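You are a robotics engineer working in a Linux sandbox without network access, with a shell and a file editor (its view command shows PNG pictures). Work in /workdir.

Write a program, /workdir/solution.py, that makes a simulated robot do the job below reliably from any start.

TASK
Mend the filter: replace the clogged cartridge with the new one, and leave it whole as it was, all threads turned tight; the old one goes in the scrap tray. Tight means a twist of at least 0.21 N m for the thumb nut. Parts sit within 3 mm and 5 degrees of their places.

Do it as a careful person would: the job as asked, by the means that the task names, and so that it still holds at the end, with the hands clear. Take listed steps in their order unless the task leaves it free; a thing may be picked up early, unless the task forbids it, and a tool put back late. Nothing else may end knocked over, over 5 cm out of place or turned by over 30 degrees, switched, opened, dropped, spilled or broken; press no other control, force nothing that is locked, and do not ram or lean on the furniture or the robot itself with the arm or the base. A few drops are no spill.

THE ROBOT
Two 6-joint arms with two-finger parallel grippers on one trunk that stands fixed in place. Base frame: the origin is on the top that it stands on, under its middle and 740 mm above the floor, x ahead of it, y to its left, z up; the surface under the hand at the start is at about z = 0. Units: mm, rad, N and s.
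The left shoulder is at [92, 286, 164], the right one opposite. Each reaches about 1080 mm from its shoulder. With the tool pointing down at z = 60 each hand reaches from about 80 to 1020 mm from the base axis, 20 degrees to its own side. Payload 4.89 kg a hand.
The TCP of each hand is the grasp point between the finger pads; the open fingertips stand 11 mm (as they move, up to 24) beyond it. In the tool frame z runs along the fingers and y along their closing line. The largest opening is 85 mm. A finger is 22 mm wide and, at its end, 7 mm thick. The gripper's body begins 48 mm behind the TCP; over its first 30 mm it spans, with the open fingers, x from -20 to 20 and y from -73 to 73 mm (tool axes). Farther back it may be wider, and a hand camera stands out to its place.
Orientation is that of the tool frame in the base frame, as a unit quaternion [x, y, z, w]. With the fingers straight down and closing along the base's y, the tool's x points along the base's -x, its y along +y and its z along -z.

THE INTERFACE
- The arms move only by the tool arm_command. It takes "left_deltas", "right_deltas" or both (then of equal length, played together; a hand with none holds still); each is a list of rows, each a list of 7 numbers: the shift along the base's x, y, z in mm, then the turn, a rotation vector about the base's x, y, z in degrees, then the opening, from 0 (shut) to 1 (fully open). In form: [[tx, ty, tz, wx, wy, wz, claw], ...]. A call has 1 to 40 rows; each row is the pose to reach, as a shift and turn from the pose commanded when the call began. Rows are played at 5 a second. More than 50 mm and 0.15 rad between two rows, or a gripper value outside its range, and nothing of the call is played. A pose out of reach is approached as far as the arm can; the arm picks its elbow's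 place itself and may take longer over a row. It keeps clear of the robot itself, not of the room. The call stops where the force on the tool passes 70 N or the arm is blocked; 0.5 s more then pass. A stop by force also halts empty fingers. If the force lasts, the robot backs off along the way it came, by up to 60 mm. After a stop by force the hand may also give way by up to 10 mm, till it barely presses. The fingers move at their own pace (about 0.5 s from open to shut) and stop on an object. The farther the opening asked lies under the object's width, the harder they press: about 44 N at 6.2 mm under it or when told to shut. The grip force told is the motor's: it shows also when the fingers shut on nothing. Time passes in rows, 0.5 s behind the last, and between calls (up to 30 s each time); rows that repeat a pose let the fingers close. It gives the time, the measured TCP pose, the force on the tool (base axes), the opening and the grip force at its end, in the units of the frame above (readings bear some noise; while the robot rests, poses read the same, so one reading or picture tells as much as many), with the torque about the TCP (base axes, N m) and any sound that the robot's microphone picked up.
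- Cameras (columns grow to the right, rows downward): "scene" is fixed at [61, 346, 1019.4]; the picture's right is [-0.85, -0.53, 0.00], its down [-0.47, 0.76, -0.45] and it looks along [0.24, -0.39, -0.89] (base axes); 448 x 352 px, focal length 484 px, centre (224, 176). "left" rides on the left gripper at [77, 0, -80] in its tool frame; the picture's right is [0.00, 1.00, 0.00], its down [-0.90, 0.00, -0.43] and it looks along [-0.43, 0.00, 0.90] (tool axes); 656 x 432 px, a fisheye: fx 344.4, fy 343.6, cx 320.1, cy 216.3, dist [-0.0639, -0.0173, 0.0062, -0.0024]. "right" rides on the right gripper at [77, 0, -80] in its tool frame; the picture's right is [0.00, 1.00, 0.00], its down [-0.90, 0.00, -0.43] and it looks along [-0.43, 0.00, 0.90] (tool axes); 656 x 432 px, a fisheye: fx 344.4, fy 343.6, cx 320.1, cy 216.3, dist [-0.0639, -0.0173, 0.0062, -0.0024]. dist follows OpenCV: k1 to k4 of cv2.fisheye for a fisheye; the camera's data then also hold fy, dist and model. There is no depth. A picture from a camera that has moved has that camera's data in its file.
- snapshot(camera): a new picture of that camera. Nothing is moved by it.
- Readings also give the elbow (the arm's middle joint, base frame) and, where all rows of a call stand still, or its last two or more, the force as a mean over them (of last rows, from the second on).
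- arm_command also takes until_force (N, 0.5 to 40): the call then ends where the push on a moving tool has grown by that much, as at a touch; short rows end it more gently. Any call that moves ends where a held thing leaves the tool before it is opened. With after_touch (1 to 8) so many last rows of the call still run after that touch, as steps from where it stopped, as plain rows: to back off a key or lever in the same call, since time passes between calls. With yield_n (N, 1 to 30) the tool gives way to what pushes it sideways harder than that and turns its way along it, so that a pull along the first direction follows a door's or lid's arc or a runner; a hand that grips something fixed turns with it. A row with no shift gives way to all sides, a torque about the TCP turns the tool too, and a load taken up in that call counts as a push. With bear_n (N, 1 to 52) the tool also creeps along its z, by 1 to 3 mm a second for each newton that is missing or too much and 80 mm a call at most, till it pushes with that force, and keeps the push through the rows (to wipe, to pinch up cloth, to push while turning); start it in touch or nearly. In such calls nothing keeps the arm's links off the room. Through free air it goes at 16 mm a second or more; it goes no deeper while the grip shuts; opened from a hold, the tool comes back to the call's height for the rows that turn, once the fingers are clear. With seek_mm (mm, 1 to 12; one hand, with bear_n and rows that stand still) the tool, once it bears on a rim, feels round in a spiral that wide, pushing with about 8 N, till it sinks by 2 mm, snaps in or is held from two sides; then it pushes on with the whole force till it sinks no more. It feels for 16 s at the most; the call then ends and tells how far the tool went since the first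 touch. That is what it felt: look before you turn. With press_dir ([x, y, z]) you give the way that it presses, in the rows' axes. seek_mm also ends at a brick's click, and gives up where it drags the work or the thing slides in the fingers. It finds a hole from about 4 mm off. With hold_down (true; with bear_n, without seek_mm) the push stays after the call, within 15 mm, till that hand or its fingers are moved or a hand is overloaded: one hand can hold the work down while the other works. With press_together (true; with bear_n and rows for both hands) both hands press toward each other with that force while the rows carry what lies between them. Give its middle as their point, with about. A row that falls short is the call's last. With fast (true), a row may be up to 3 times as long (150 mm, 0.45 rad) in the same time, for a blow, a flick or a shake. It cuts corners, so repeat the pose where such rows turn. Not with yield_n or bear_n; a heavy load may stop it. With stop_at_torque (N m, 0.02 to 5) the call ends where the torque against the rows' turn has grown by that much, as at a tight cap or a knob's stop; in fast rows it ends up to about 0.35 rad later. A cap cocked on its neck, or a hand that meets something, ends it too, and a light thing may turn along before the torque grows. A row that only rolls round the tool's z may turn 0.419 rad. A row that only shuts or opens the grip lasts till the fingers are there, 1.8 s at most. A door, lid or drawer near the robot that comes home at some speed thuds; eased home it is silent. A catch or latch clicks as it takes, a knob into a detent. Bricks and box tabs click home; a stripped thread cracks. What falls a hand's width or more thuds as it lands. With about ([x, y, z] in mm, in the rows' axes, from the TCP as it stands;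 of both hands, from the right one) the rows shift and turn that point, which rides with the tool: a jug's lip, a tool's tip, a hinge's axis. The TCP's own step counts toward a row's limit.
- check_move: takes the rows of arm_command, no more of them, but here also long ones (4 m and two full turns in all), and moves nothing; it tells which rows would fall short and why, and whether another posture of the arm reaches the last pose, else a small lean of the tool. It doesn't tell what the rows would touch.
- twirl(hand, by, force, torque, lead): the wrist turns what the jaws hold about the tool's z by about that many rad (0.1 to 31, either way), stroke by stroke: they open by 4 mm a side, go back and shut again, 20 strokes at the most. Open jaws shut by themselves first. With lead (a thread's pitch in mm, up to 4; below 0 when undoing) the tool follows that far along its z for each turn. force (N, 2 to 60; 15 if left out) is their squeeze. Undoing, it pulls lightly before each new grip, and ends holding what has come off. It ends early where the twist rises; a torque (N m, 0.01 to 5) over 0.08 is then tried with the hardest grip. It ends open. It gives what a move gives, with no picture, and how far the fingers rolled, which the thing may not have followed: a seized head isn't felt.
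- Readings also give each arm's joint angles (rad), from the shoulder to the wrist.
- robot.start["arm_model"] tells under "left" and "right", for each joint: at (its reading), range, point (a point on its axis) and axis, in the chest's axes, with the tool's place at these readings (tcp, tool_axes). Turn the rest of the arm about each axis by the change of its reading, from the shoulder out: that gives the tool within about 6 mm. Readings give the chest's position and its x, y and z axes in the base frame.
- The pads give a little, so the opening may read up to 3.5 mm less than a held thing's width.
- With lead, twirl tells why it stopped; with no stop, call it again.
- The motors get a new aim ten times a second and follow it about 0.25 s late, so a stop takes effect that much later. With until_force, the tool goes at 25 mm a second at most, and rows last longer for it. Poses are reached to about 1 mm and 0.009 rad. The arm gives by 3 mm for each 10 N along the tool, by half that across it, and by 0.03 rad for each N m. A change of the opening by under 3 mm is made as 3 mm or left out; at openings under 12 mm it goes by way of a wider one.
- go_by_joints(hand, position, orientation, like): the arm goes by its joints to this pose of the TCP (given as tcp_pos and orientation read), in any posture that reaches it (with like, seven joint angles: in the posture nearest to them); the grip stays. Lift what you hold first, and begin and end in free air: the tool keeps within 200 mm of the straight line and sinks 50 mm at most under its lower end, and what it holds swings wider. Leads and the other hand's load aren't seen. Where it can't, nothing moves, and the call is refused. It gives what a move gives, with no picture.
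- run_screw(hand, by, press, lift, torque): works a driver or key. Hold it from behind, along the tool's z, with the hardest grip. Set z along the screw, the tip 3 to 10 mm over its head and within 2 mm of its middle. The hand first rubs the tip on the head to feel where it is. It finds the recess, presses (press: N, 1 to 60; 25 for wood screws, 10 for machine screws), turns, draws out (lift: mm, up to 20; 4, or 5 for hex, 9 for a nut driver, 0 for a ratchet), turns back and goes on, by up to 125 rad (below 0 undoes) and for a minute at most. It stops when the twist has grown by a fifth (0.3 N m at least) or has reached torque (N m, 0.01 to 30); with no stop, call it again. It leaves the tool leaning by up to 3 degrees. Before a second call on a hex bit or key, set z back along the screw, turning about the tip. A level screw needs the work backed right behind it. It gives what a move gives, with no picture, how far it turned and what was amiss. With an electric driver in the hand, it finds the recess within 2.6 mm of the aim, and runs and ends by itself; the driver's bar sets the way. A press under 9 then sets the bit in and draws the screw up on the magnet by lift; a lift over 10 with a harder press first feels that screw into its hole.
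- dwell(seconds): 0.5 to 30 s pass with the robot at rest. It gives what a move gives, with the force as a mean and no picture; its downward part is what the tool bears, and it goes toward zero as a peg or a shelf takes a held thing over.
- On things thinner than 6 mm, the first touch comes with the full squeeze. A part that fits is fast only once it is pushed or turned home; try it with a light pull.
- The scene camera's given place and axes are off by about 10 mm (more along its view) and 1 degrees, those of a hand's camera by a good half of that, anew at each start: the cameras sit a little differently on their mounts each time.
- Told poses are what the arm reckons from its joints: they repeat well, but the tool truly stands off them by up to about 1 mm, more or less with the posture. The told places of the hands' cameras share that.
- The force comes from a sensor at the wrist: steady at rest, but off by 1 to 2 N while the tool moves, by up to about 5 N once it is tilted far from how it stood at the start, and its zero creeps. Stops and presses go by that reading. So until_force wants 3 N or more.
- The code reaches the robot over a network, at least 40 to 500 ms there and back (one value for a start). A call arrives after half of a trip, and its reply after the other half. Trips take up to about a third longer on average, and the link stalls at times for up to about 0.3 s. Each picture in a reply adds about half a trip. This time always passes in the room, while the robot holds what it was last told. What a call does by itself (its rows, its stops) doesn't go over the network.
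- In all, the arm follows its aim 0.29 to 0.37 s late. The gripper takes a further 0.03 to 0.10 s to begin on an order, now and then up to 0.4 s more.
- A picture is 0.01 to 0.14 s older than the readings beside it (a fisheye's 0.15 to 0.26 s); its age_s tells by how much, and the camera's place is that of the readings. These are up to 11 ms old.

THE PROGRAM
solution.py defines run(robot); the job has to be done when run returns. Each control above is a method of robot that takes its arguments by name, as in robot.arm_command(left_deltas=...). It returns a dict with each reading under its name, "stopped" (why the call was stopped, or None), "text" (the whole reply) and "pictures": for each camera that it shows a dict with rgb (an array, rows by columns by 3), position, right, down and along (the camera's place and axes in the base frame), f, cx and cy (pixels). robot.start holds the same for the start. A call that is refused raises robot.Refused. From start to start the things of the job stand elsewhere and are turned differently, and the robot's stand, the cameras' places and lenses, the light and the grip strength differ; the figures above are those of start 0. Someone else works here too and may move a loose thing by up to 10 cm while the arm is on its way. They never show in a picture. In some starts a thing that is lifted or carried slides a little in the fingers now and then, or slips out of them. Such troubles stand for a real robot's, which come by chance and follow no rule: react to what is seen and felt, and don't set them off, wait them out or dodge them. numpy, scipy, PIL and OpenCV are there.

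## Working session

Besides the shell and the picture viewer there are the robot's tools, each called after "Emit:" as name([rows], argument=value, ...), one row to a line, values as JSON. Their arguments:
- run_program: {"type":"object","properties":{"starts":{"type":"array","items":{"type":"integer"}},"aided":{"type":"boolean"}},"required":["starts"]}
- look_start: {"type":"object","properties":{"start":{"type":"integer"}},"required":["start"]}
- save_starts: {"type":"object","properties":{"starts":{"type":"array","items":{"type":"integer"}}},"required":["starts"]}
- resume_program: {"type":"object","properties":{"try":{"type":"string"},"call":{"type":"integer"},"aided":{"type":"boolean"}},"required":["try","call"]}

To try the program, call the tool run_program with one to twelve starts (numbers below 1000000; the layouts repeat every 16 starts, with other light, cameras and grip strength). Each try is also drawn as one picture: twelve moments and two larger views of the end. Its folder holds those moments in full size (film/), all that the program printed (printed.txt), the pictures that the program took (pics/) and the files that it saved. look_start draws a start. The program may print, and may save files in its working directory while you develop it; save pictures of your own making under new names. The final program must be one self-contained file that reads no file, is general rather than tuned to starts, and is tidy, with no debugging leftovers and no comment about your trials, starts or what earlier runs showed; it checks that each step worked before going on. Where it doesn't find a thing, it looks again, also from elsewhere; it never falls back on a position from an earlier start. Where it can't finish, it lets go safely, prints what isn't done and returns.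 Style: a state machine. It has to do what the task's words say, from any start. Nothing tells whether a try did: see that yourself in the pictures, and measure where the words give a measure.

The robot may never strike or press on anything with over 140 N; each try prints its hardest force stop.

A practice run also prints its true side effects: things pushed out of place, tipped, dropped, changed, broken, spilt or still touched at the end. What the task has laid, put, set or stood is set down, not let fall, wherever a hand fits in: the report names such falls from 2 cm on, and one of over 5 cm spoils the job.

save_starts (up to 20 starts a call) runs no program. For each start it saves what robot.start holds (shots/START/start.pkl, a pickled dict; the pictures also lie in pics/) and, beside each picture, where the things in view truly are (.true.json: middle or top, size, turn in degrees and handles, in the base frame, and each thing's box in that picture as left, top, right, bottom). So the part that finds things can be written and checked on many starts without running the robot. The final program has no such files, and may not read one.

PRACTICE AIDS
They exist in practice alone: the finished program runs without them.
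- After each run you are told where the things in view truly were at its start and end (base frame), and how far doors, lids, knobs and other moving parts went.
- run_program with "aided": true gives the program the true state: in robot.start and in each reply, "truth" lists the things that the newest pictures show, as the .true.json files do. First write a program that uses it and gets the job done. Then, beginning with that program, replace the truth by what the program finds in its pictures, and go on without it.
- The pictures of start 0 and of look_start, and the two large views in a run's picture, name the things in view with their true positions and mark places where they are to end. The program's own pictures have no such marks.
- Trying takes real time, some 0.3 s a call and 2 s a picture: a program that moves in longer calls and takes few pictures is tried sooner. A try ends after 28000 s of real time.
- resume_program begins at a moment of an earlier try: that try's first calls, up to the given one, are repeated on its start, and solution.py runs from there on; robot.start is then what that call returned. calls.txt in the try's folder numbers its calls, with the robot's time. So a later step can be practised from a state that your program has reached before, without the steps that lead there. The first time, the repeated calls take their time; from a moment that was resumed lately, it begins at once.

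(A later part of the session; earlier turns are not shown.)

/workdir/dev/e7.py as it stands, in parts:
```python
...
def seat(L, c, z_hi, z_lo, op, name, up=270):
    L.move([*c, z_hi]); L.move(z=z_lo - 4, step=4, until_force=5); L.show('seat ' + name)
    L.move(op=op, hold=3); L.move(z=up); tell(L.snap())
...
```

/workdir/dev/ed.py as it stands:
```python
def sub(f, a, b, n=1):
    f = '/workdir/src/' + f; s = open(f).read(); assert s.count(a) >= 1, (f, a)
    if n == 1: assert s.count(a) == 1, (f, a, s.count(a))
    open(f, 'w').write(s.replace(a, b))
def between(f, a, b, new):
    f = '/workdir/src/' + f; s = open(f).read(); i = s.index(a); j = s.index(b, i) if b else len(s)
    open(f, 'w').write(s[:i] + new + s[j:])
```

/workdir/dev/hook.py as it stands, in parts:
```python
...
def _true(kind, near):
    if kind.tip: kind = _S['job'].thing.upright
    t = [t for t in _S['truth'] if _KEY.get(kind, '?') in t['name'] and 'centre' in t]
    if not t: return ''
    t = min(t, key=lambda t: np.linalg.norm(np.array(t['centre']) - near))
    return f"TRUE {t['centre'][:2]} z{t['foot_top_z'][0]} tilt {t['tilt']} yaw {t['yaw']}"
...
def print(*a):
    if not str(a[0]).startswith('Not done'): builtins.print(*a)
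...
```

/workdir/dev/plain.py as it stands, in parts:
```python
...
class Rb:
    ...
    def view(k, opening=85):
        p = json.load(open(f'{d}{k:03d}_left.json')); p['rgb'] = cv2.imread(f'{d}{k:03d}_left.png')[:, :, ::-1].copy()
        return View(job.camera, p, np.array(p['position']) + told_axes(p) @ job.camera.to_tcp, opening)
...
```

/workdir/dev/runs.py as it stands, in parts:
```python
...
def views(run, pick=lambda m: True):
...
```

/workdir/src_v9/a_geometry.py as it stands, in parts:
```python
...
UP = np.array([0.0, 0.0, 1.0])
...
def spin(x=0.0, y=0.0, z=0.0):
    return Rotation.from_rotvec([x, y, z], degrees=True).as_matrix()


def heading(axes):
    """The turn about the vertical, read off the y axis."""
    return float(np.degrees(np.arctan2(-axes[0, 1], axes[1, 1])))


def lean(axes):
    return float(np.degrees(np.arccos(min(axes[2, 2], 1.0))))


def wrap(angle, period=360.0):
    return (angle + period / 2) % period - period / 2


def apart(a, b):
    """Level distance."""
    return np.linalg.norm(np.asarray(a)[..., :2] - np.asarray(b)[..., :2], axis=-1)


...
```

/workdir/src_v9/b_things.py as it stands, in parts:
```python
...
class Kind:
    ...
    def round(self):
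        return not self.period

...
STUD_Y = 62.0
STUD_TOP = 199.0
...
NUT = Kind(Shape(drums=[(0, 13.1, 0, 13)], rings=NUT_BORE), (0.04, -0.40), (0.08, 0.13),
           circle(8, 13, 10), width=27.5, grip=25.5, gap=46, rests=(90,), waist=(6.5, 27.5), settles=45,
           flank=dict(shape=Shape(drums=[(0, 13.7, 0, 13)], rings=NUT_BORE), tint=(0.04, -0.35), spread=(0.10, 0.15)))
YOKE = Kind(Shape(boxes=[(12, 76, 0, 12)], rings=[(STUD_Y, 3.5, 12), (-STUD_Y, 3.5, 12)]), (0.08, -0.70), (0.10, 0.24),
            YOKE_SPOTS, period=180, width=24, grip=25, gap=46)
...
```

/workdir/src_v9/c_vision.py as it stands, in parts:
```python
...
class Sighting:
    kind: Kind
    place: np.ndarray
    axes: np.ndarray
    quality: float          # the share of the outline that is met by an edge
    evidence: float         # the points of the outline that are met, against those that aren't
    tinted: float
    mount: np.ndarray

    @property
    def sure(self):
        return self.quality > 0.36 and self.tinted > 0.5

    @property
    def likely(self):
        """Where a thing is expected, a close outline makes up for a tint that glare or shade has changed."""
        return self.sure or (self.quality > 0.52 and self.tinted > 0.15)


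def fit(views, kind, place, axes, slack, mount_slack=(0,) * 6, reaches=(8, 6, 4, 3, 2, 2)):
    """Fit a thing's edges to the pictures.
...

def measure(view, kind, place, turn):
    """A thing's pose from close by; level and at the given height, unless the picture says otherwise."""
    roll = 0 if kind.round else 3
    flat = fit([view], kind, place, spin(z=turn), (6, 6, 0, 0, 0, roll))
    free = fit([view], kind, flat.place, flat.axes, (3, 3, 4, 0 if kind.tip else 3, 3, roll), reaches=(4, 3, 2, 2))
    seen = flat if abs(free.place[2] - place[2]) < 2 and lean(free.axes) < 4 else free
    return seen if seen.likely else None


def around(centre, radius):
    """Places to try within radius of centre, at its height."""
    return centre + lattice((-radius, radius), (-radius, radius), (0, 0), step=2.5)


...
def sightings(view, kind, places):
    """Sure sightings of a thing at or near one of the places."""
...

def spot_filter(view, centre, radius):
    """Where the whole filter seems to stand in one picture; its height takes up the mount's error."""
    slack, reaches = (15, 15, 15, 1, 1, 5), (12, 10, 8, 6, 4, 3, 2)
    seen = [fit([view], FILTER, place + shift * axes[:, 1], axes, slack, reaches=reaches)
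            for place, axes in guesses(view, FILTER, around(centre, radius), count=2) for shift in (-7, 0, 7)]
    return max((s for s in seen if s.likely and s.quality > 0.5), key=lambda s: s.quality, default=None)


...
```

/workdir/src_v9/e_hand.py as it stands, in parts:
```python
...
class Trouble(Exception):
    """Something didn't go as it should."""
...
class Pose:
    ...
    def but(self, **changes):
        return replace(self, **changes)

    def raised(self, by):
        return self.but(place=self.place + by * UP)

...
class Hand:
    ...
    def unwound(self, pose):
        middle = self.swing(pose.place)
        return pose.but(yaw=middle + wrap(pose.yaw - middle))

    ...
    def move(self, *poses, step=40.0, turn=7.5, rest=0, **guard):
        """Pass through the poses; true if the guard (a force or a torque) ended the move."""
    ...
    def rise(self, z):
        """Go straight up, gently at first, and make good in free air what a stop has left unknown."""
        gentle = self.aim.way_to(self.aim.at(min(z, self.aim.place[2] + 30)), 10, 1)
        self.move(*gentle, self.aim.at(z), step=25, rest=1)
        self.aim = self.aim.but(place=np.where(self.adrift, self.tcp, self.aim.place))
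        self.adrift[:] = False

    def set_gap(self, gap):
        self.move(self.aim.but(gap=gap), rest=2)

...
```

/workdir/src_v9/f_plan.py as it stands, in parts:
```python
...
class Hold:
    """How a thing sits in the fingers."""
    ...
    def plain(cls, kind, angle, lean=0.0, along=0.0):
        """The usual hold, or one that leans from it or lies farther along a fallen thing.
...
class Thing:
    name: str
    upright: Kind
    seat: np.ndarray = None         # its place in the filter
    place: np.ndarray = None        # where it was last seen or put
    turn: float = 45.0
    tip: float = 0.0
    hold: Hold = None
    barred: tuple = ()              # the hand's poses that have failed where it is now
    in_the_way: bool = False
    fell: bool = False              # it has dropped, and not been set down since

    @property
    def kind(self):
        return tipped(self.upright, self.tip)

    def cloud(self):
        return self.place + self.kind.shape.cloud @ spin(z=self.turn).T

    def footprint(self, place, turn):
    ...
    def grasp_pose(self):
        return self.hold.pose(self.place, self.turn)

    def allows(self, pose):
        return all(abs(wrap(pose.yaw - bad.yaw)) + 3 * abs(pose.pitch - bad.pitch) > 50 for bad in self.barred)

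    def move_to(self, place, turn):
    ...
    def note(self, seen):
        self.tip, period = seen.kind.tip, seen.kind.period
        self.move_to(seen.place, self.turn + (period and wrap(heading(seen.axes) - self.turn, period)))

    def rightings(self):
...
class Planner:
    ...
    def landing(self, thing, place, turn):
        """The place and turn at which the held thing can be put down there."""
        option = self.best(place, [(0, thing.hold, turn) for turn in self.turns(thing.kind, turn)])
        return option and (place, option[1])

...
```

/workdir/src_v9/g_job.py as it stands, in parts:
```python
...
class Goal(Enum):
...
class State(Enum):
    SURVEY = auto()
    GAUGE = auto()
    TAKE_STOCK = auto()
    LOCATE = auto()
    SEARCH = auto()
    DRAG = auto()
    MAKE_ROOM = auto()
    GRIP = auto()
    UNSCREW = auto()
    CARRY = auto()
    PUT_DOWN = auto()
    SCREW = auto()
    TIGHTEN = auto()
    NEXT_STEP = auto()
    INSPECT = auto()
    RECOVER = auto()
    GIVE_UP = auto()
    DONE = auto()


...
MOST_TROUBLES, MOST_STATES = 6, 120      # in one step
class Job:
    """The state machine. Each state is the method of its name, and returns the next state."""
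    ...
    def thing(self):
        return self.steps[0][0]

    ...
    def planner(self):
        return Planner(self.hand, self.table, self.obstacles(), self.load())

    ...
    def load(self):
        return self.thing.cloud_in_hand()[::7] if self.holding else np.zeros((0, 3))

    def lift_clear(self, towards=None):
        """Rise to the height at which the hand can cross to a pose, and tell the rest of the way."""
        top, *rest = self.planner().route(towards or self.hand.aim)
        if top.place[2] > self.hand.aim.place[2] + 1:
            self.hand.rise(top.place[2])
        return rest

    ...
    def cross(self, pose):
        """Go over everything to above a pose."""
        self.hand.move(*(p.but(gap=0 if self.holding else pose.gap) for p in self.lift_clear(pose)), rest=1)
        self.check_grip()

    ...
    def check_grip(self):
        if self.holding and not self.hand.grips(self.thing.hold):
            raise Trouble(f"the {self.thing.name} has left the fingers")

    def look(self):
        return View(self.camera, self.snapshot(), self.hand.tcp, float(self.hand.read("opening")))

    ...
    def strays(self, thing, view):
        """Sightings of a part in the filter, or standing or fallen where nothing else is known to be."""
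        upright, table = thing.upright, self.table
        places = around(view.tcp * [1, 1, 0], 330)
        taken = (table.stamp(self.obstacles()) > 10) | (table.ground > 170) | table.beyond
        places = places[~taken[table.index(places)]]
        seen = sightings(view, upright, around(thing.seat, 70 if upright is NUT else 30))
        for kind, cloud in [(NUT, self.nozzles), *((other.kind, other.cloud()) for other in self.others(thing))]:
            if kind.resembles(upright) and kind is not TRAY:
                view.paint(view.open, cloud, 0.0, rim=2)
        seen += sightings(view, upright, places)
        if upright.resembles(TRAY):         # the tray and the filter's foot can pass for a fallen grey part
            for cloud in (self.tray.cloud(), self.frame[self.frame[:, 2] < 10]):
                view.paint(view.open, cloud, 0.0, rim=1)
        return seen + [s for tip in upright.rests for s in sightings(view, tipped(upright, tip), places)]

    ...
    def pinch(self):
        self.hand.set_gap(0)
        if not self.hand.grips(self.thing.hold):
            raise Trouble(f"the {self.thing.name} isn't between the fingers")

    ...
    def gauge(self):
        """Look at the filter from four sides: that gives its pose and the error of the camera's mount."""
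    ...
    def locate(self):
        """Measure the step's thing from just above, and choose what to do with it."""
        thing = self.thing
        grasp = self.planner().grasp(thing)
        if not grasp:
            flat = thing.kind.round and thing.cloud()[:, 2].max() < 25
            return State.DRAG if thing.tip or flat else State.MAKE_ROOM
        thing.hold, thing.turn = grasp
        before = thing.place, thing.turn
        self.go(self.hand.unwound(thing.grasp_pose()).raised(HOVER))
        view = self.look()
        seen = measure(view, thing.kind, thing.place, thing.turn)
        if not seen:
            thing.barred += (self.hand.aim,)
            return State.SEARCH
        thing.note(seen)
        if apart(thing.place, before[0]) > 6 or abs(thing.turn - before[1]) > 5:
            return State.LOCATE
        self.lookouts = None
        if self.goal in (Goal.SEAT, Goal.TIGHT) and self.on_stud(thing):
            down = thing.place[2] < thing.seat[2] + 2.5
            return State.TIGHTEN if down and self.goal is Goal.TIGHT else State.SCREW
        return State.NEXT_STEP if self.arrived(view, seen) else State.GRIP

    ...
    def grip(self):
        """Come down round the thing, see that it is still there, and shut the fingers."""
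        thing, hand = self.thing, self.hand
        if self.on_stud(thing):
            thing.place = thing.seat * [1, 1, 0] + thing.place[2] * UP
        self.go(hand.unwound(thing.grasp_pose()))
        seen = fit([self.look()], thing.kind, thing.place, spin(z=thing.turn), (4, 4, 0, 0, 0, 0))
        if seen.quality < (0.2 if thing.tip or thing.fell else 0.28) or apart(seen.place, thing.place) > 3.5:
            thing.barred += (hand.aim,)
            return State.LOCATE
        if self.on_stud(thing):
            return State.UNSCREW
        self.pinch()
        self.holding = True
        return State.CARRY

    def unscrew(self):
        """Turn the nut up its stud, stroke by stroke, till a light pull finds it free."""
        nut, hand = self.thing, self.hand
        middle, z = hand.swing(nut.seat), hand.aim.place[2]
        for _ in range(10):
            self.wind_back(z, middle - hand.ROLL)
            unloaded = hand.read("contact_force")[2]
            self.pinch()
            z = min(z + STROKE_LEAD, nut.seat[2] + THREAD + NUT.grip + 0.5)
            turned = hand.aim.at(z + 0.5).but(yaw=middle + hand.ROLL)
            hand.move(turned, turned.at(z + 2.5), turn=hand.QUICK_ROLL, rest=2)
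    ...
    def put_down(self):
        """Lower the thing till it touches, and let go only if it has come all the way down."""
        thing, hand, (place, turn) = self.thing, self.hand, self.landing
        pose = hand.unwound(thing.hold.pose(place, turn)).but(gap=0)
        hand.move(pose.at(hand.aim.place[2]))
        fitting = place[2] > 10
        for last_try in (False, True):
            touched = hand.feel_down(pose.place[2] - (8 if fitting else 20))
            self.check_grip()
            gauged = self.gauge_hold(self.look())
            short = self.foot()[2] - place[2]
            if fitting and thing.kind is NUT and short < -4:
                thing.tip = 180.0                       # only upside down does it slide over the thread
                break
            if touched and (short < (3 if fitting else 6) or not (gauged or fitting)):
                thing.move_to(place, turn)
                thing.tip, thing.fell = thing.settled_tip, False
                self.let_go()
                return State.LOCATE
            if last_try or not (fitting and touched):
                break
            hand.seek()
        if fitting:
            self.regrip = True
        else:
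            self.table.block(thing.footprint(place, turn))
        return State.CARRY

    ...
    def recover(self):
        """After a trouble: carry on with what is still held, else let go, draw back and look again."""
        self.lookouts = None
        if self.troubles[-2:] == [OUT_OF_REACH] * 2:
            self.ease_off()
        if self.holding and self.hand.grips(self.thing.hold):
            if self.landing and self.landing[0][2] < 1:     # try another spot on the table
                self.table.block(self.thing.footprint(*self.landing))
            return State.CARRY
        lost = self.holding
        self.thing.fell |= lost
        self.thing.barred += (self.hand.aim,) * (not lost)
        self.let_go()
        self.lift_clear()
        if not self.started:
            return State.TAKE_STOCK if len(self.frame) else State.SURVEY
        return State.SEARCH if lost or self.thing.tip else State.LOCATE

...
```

View /workdir/pics/v.png

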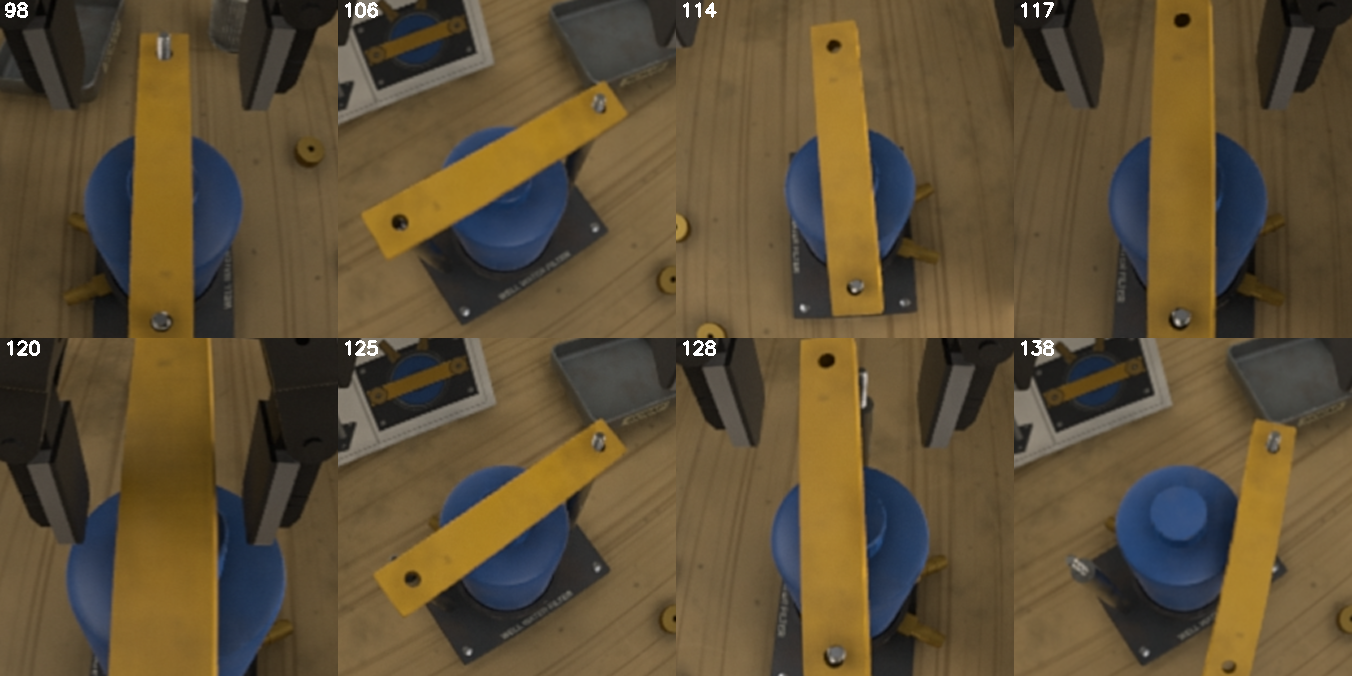

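```bash
cd /workdir/dev; cat > /tmp/e.py <<'E'
from ed import *
# vision
sub('c_vision.py', '''def measure(view, kind, place, turn):
    """A thing's pose from close by; level and at the given height, unless the picture says otherwise."""
    roll = 0 if kind.round else 3
    flat = fit([view], kind, place, spin(z=turn), (6, 6, 0, 0, 0, roll))
    free = fit([view], kind, flat.place, flat.axes, (3, 3, 4, 0 if kind.tip else 3, 3, roll), reaches=(4, 3, 2, 2))
    seen = flat if abs(free.place[2] - place[2]) < 2 and lean(free.axes) < 4 else free
    return seen if seen.likely else None
''', '''def measure(view, kind, place, axes):
    """A thing's pose from close by; at the given height and lean, unless the picture says otherwise."""
    roll = 0 if kind.round else 3
    flat = fit([view], kind, place, axes, (6, 6, 0, 0, 0, roll))
    free = fit([view], kind, flat.place, flat.axes, (3, 3, 4, 0 if kind.tip else 3, 3, roll), reaches=(4, 3, 2, 2))
    seen = flat if abs(free.place[2] - place[2]) < 2 and lean(axes.T @ free.axes) < 4 else free
    glimpsed = kind.tip and seen.quality > 0.24 and seen.tinted > 0.5 and apart(seen.place, place) < 3
    return seen if seen.likely or glimpsed else None
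''')
sub('c_vision.py', '''def spot_filter(view, centre, radius):''', '''def perched_yokes(view, seat, axes):
    """Sure sightings of the yoke on top of both studs, or hung on one: propped on the other, level or sagging."""
    poses = [(seat + (STUD_TOP - seat[2]) * UP, axes)]
    for side, (slant, swing) in product((-1, 1), product((14, 0, -12), range(-180, 180, 3))):
        own = axes @ spin(z=90 + 90 * side + swing) @ spin(x=slant)
        if abs(swing) < 15 or slant < 14:
            poses.append((seat + STUD_Y * (side * axes[:, 1] + own[:, 1]) + (2 if slant else 0) * UP, own))
    tinted = view.tinted(YOKE, np.array([place + YOKE.spots @ own.T for place, own in poses]))
    seen = [fit([view], YOKE, *pose, (2, 2, 1, 1, 0, 2), reaches=(5, 3, 2, 2))
            for pose, share in zip(poses, tinted) if share > max(0.85 * tinted.max(), 0.5)]
    return [s for s in seen if s.sure]


def spot_filter(view, centre, radius):''')
# thing
sub('f_plan.py', '''    tip: float = 0.0
    hold: Hold = None
    barred: tuple = ()              # the hand's poses that have failed where it is now
''', '''    tip: float = 0.0
    slant: np.ndarray = field(default_factory=lambda: np.zeros(3))      # of a yoke that hangs on one stud
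    hold: Hold = None
    barred: tuple = ()              # the hand's poses that have failed where it is now
''')
sub('f_plan.py', '''    def cloud(self):
        return self.place + self.kind.shape.cloud @ spin(z=self.turn).T
''', '''    @property
    def axes(self):
        return spin(*self.slant) @ spin(z=self.turn)

    def cloud(self):
        return self.place + self.kind.shape.cloud @ self.axes.T
''')
sub('f_plan.py', '''        return all(abs(wrap(pose.yaw - bad.yaw)) + 3 * abs(pose.pitch - bad.pitch) > 50 for bad in self.barred)
''', '''        """Whether the pose, or one like it, has failed no more than once."""
        return sum(abs(wrap(pose.yaw - bad.yaw)) + 3 * abs(pose.pitch - bad.pitch) < 50 for bad in self.barred) < 2
''')
sub('f_plan.py', '''        self.tip, period = seen.kind.tip, seen.kind.period
''', '''        self.tip, period = seen.kind.tip, seen.kind.period
        self.slant = np.degrees(np.cross(UP, seen.axes[:, 2])) * (seen.kind is YOKE and lean(seen.axes) > 6)
''')
# job
sub('g_job.py', "seen = measure(view, thing.kind, thing.place, thing.turn)", "seen = measure(view, thing.kind, thing.place, thing.axes)")
sub('g_job.py', "seen = fit([self.look()], thing.kind, thing.place, spin(z=thing.turn), (4, 4, 0, 0, 0, 0))", "seen = fit([self.look()], thing.kind, thing.place, thing.axes, (4, 4, 0, 0, 0, 0))")
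sub('g_job.py', '''        seen = sightings(view, upright, around(thing.seat, 70 if upright is NUT else 30))
''', '''        seen = sightings(view, upright, around(thing.seat, 70 if upright is NUT else 30))
        if upright is YOKE:
            seen += perched_yokes(view, thing.seat, self.filter.axes)
''')
sub('g_job.py', '''        self.pinch()
        self.holding = True
        return State.CARRY

''', '''        self.pinch()
        self.holding = True
        return State.LEVEL if thing.slant.any() else State.CARRY

    def level(self):
        """Turn the slanting yoke level about its higher end, so that it doesn't jam on its stud."""
        yoke, hand = self.thing, self.hand
        slant, yoke.slant = yoke.slant @ hand.aim.axes[:, 1], np.zeros(3)
        yoke.hold = replace(yoke.hold, pitch=yoke.hold.pitch + slant)
        pose = hand.unwound(yoke.grasp_pose()).raised(STUD_Y * np.radians(abs(slant)))
        hand.move(pose.but(gap=0), step=3, turn=2, rest=1)
        return State.CARRY

''')
sub('g_job.py', '''    UNSCREW = auto()
''', '''    LEVEL = auto()
    UNSCREW = auto()
''')
sub('g_job.py', '''                thing.tip, thing.fell = thing.settled_tip, False
''', '''                thing.tip, thing.fell, thing.barred = thing.settled_tip, False, ()
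''')
sub('g_job.py', '''        self.thing.barred += (self.hand.aim,) * (not lost)
''', '''        self.thing.barred += () if lost else (self.hand.aim,) * 2
''')
E
PYTHONPATH=. python3 /tmp/e.py; cat > t34.py <<'E'
from runs import *
V = views('043_start148', lambda m: 98<=m['call']<=200 and m['thing']=='yoke')
mount,place,axes=pickle.load(open('/workdir/runs/043_start148/gauge.pkl','rb')); seat=place+173*UP
for v in V:
    t0=time.time(); S=perched_yokes(v,seat,axes); n=len(S); S+=sightings(v,YOKE,around(seat,30)); S2=sightings(v,YOKE,around(seat*[1,1,0],200))
    sc=lambda s:s.quality*s.tinted*max(s.evidence,1)
    d=lambda s:f'{s.place.round()} h{heading(s.axes):.0f} l{lean(s.axes):.0f} q{s.quality:.2f} sc{sc(s):.0f}'
    T=[(t['centre'],t['yaw'],t['tilt']) for t in v.truth if 'yoke' in t['name']]
    print(v.m['call'],v.m['state'],n,d(max(S,key=sc)) if S else None,'| table',d(max(S2,key=sc)) if S2 else None,T,round(time.time()-t0,1))
# sign check
y=Thing('y',YOKE,place=seat.copy(),turn=0.); ax=spin(x=14); y.note(Sighting(YOKE,seat,ax,1,1,1,None)); print(y.slant, np.abs(y.axes-ax).max())
for turn in (0,180):
    y.turn=turn; y.hold=h=Hold.plain(YOKE,-90); P=y.grasp_pose(); sl=y.slant@P.axes[:,1]; Q=P.but(pitch=P.pitch+sl)
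    print(turn, lean(Q.axes@P.axes.T@y.axes))
E
python3 t34.py
```

```text
98 locate 9 [311.  95. 173.] h-180 l1 q0.85 sc106 | table None [([310.0, 95.0, 179.0], -90.0, 0)] 1.2
101 grip 3 [310.  95. 173.] h180 l0 q0.79 sc85 | table [293.  96.   0.] h0 l0 q0.40 sc9 [([310.0, 95.0, 179.0], -90.0, 0)] 1.0
106 search 8 [306.  95. 190.] h3 l14 q0.51 sc24 | table None [([308.0, 94.0, 192.0], -88.0, 14)] 1.2
110 locate 0 None | table None [([308.0, 94.0, 192.0], -88.0, 14)] 0.2
114 search 7 [308.  94. 199.] h1 l0 q0.58 sc29 | table [322.  93.   0.] h1 l0 q0.37 sc3 [([308.0, 94.0, 192.0], -88.0, 14)] 1.0
117 locate 6 [308.  93. 190.] h2 l14 q0.43 sc23 | table None [([308.0, 94.0, 192.0], -88.0, 14)] 1.1
120 grip 4 [308.  94. 190.] h2 l14 q0.45 sc16 | table None [([308.0, 94.0, 192.0], -88.0, 14)] 1.0
125 search 5 [301.  94. 191.] h8 l14 q0.46 sc25 | table None [([303.0, 94.0, 192.0], -83.0, 14)] 1.0
128 locate 5 [303.  94. 191.] h7 l14 q0.50 sc23 | table [314.  94.   0.] h6 l0 q0.44 sc10 [([303.0, 94.0, 192.0], -83.0, 14)] 1.0
131 grip 1 [304.  94. 173.] h6 l0 q0.40 sc6 | table None [([303.0, 94.0, 192.0], -83.0, 14)] 1.1
138 search 4 [269.  76. 163.] h45 l12 q0.82 sc95 | table None [([267.0, 76.0, 169.0], -46.0, 12)] 0.8
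142 locate 0 None | table None [([267.0, 76.0, 169.0], -46.0, 12)] 0.8
146 search 3 [268.  75. 163.] h44 l12 q0.79 sc91 | table [210. 138.   0.] h45 l0 q0.39 sc19 [([267.0, 76.0, 169.0], -46.0, 12)] 0.7
180 search 3 [268.  75. 163.] h45 l12 q0.81 sc135 | table [398. -58.   0.] h45 l0 q0.38 sc25 [([267.0, 76.0, 168.0], -45.0, 11)] 0.8
184 locate 0 None | table None [([267.0, 76.0, 168.0], -45.0, 11)] 0.1
188 search 3 [268.  75. 162.] h45 l12 q0.70 sc68 | table None [([267.0, 76.0, 168.0], -45.0, 11)] 0.9
191 search 3 [268.  75. 162.] h45 l12 q0.79 sc79 | table None [([267.0, 76.0, 168.0], -45.0, 11)] 0.8
194 search 3 [268.  75. 162.] h45 l12 q0.82 sc89 | table None [([267.0, 76.0, 168.0], -45.0, 11)] 0.7
197 search 2 [268.  75. 162.] h45 l12 q0.81 sc101 | table [319.  -4.   0.] h43 l0 q0.50 sc35 [([267.0, 76.0, 168.0], -45.0, 11)] 0.9
200 search 0 None | table [485. -77.   0.] h49 l0 q0.48 sc22 [([267.0, 76.0, 168.0], -45.0, 11)] 0.6
[13.86110359  0.         -0.        ] 0.0023528991410126376
0 8.537736462515939e-07
180 8.537736462515939e-07
```

```bash
cd /workdir/dev; cat > /tmp/e.py <<'E'
from ed import *
between('c_vision.py', 'def perched_yokes', 'def spot_filter(', '''def perched_yokes(view, seat, axes):
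    """Sure sightings of the yoke on top of both studs, or hung on one: propped on the other, level or sagging."""
    poses = [(seat + (STUD_TOP - seat[2]) * UP, axes)]
    for side, slant, swing in product((-1, 1), (12, 0, -12), range(-180, 180, 3)):
        own = axes @ spin(z=90 + 90 * side + swing) @ spin(x=slant)
        if slant <= 0 or abs(swing) < 10:
            poses.append((seat + STUD_Y * (side * axes[:, 1] + own[:, 1]) + (1.0 if slant else 0.0) * UP, own))
    tinted = view.tinted(YOKE, np.array([place + YOKE.spots @ own.T for place, own in poses]))
    seen = [fit([view], YOKE, *pose, (2, 2, 1, 1, 4, 2), reaches=(5, 3, 2, 2))
            for pose, share in zip(poses, tinted) if share > max(0.85 * tinted.max(), 0.5)]
    return [s for s in seen if s.sure]


''')
E
PYTHONPATH=. python3 /tmp/e.py; python3 t34.py | head -12 | cut -c1-130
cat > inject7.py <<'E'

# ======================================================================== DEV: let the yoke go just above the studs, a little off
_rng = np.random.default_rng()
_INJ = {'n': 5}
_carry = Job.carry
def _carry2(self):
    t, hand = self.thing, self.hand
    if _INJ['n'] and self.holding and t.kind is YOKE and not self.regrip:
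        _INJ['n'] -= 1
        self.lift_clear(); self.check_grip()
        place, turn = self.planner().landing(t, t.seat, heading(self.filter.axes))
        side, swing = _rng.choice([-1, 1]), _rng.choice([-1, 1]) * _rng.choice([2, 2.5, 3, 4, 6, 12])
        A = spin(z=turn); B = spin(z=turn + swing)
        place = place + 62 * side * (A[:, 1] - B[:, 1]) + 30 * UP
        pose = hand.unwound(t.hold.pose(place, turn + swing)).but(gap=0)
        self.cross(pose); hand.move(pose, step=8, rest=2); hand.set_gap(46); hand.move(hand.aim, rest=3); hand.rise(240)
        builtins.print('INJECT', swing, _true(t.upright, pose.place))
        self.states = 0; self.troubles.clear()
        raise Trouble('injected: left the fingers')
    return _carry(self)
Job.carry = _carry2
_init = Job.__init__
def _init2(self, robot):
    _init(self, robot); a, b, y = self.parts[:3]
    self.steps = [(a, Goal.TABLE), (b, Goal.TABLE), (y, Goal.TABLE), (y, Goal.SEAT)]
Job.__init__ = _init2
MOST_STATES = 40; MOST_TROUBLES = 3
E
cd ..; dev/build.sh dev dev/inject7.py
```

```text
98 locate 11 [311.  95. 173.] h0 l1 q0.85 sc106 | table None [([310.0, 95.0, 179.0], -90.0, 0)] 1.1
101 grip 5 [310.  95. 173.] h-0 l0 q0.78 sc85 | table [293.  96.   0.] h0 l0 q0.40 sc9 [([310.0, 95.0, 179.0], -90.0, 0)] 0.9
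106 search 10 [309.  95. 187.] h2 l15 q0.84 sc125 | table None [([308.0, 94.0, 192.0], -88.0, 14)] 1.2
110 locate 0 None | table None [([308.0, 94.0, 192.0], -88.0, 14)] 0.2
114 search 7 [308.  94. 187.] h2 l12 q0.65 sc31 | table [322.  93.   0.] h1 l0 q0.37 sc3 [([308.0, 94.0, 192.0], -88.0, 14)] 0.9
117 locate 6 [308.  93. 187.] h2 l12 q0.59 sc29 | table None [([308.0, 94.0, 192.0], -88.0, 14)] 1.1
120 grip 3 [308.  94. 188.] h2 l11 q0.56 sc35 | table None [([308.0, 94.0, 192.0], -88.0, 14)] 1.0
125 search 6 [303.  95. 187.] h7 l15 q0.85 sc140 | table None [([303.0, 94.0, 192.0], -83.0, 14)] 1.1
128 locate 5 [303.  93. 187.] h7 l12 q0.52 sc19 | table [314.  94.   0.] h6 l0 q0.44 sc10 [([303.0, 94.0, 192.0], -83.0, 14)] 0.8
131 grip 2 [303.  93. 188.] h7 l11 q0.41 sc20 | table None [([303.0, 94.0, 192.0], -83.0, 14)] 1.0
138 search 4 [269.  76. 162.] h44 l12 q0.78 sc83 | table None [([267.0, 76.0, 169.0], -46.0, 12)] 0.7
142 locate 0 None | table None [([267.0, 76.0, 169.0], -46.0, 12)] 0.6
1666 solution.py
```

Emit:
run_program(starts=[148,151,155], aided=true)

```text
start 148: the program ran to its end; ended at 370 s after 225 calls; force stops 0; side effects: filter nut1 on the floor; picture: runs/044_start148/film.png
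truly, at the start (base frame, mm): new cartridge middle [240.0, -146.0, 40.0], turned 129.0 degrees; blue filter bell middle [310.0, 95.0, 98.0], turned -90.0 degrees; yellow yoke middle [310.0, 95.0, 179.0], turned -90.0 degrees; thumb nut middle [310.0, 157.0, 191.0], turned -90.0 degrees; thumb nut middle [310.0, 33.0, 191.0], turned -90.0 degrees; scrap tray top [418.0, -125.0, 4.0], turned -100.0 degrees; filter leaflet middle [594.0, 199.0, 133.0], turned -100.0 degrees; scrap tray middle [418.0, -125.0, 15.0], turned -100.0 degrees; green bottle middle [335.0, -370.0, 64.0], turned -87.0 degrees
truly, at the end (base frame, mm): new cartridge middle [240.0, -146.0, 40.0], turned 129.0 degrees; blue filter bell middle [310.0, 95.0, 98.0], turned -90.0 degrees; yellow yoke middle [310.0, 95.0, 179.0], turned -90.0 degrees; thumb nut middle [310.0, 33.0, 191.0], turned -90.0 degrees; scrap tray top [418.0, -125.0, 4.0], turned -100.0 degrees; scrap tray middle [418.0, -125.0, 15.0], turned -100.0 degrees; red bottle middle [330.0, -460.0, 64.0], turned -84.0 degrees; green bottle middle [335.0, -370.0, 64.0], turned -87.0 degrees; blue bottle middle [235.0, -460.0, 64.0], turned -94.0 degrees; yellow bottle middle [240.0, -370.0, 64.0], turned -99.0 degrees; bottle leaflet middle [579.0, -705.0, 133.0], turned -90.0 degrees
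T left thumb nut TABLE carry SLIP [278. 144. 239.]
T left thumb nut TABLE search the left thumb nut is nowhere to be seen [ 370. -130.  380.]
T left thumb nut TABLE search the left thumb nut is nowhere to be seen [ 370. -130.  380.]
T left thumb nut TABLE search the left thumb nut is nowhere to be seen [ 370. -130.  380.]
Stopped: the left thumb nut is nowhere to be seen.

start 151: the program ran to its end; ended at 467 s after 225 calls; force stops 0; side effects: none; picture: runs/044_start151/film.png
truly, at the start (base frame, mm): new cartridge middle [202.0, -41.0, 40.0], turned 13.0 degrees; blue filter bell middle [310.0, 95.0, 98.0], turned -90.0 degrees; yellow yoke middle [310.0, 95.0, 179.0], turned -90.0 degrees; thumb nut middle [310.0, 157.0, 191.0], turned -90.0 degrees; thumb nut middle [310.0, 33.0, 191.0], turned -90.0 degrees; scrap tray top [347.0, -148.0, 4.0], turned -94.0 degrees; filter leaflet middle [549.0, -71.0, 133.0], turned -89.0 degrees; green bottle middle [335.0, -370.0, 64.0], turned -87.0 degrees; scrap tray middle [347.0, -148.0, 15.0], turned -94.0 degrees
truly, at the end (base frame, mm): new cartridge middle [202.0, -41.0, 40.0], turned 13.0 degrees; blue filter bell middle [310.0, 95.0, 98.0], turned -90.0 degrees; yellow yoke middle [354.0, 115.0, 168.0], turned -43.0 degrees; thumb nut middle [152.0, 100.0, 7.0], turned -107.0 degrees; thumb nut middle [216.0, -144.0, 7.0], turned -142.0 degrees; scrap tray top [347.0, -148.0, 4.0], turned -94.0 degrees; filter leaflet middle [549.0, -71.0, 133.0], turned -89.0 degrees; scrap tray middle [347.0, -148.0, 15.0], turned -94.0 degrees; red bottle middle [330.0, -460.0, 64.0], turned -84.0 degrees; green bottle middle [335.0, -370.0, 64.0], turned -87.0 degrees; blue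 bottle middle [235.0, -460.0, 64.0], turned -94.0 degrees; yellow bottle middle [240.0, -370.0, 64.0], turned -99.0 degrees; bottle leaflet middle [579.0, -705.0, 133.0], turned -90.0 degrees
INJECT -2.5 TRUE [305.0, 96.0] z171.0 tilt 14 yaw -95.0
INJECT 2.0 TRUE [307.0, 94.0] z171.0 tilt 12 yaw -87.0
INJECT 2.0 TRUE [313.0, 96.0] z171.0 tilt 12 yaw -87.0
INJECT 2.0 TRUE [315.0, 96.0] z171.0 tilt 14 yaw -86.0
Stopped: no headway with the yoke.

start 155: the program ran to its end; ended at 355 s after 157 calls; force stops 0; side effects: none; picture: runs/044_start155/film.png
truly, at the start (base frame, mm): new cartridge middle [206.0, 249.0, 40.0], turned -80.0 degrees; blue filter bell middle [310.0, 95.0, 98.0], turned -90.0 degrees; yellow yoke middle [310.0, 95.0, 179.0], turned -90.0 degrees; thumb nut middle [310.0, 157.0, 191.0], turned -90.0 degrees; thumb nut middle [310.0, 33.0, 191.0], turned -90.0 degrees; scrap tray top [331.0, -115.0, 4.0], turned -77.0 degrees; filter leaflet middle [604.0, 167.0, 133.0], turned -98.0 degrees
truly, at the end (base frame, mm): new cartridge middle [206.0, 249.0, 40.0], turned -80.0 degrees; blue filter bell middle [310.0, 95.0, 98.0], turned -90.0 degrees; yellow yoke middle [349.0, 80.0, 168.0], turned -130.0 degrees; thumb nut middle [152.0, 100.0, 7.0], turned -107.0 degrees; thumb nut middle [189.0, -69.0, 7.0], turned -115.0 degrees; scrap tray top [331.0, -115.0, 4.0], turned -77.0 degrees; scrap tray middle [331.0, -115.0, 15.0], turned -77.0 degrees; red bottle middle [330.0, -460.0, 64.0], turned -84.0 degrees; green bottle middle [335.0, -370.0, 64.0], turned -87.0 degrees; blue bottle middle [235.0, -460.0, 64.0], turned -94.0 degrees; yellow bottle middle [240.0, -370.0, 64.0], turned -99.0 degrees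; bottle leaflet middle [579.0, -705.0, 133.0], turned -90.0 degrees
INJECT -4.0 TRUE [349.0, 80.0] z148.0 tilt 11 yaw -130.0
T yoke TABLE search the yoke is nowhere to be seen [ 370. -130.  379.]
Stopped: no headway with the yoke.
```

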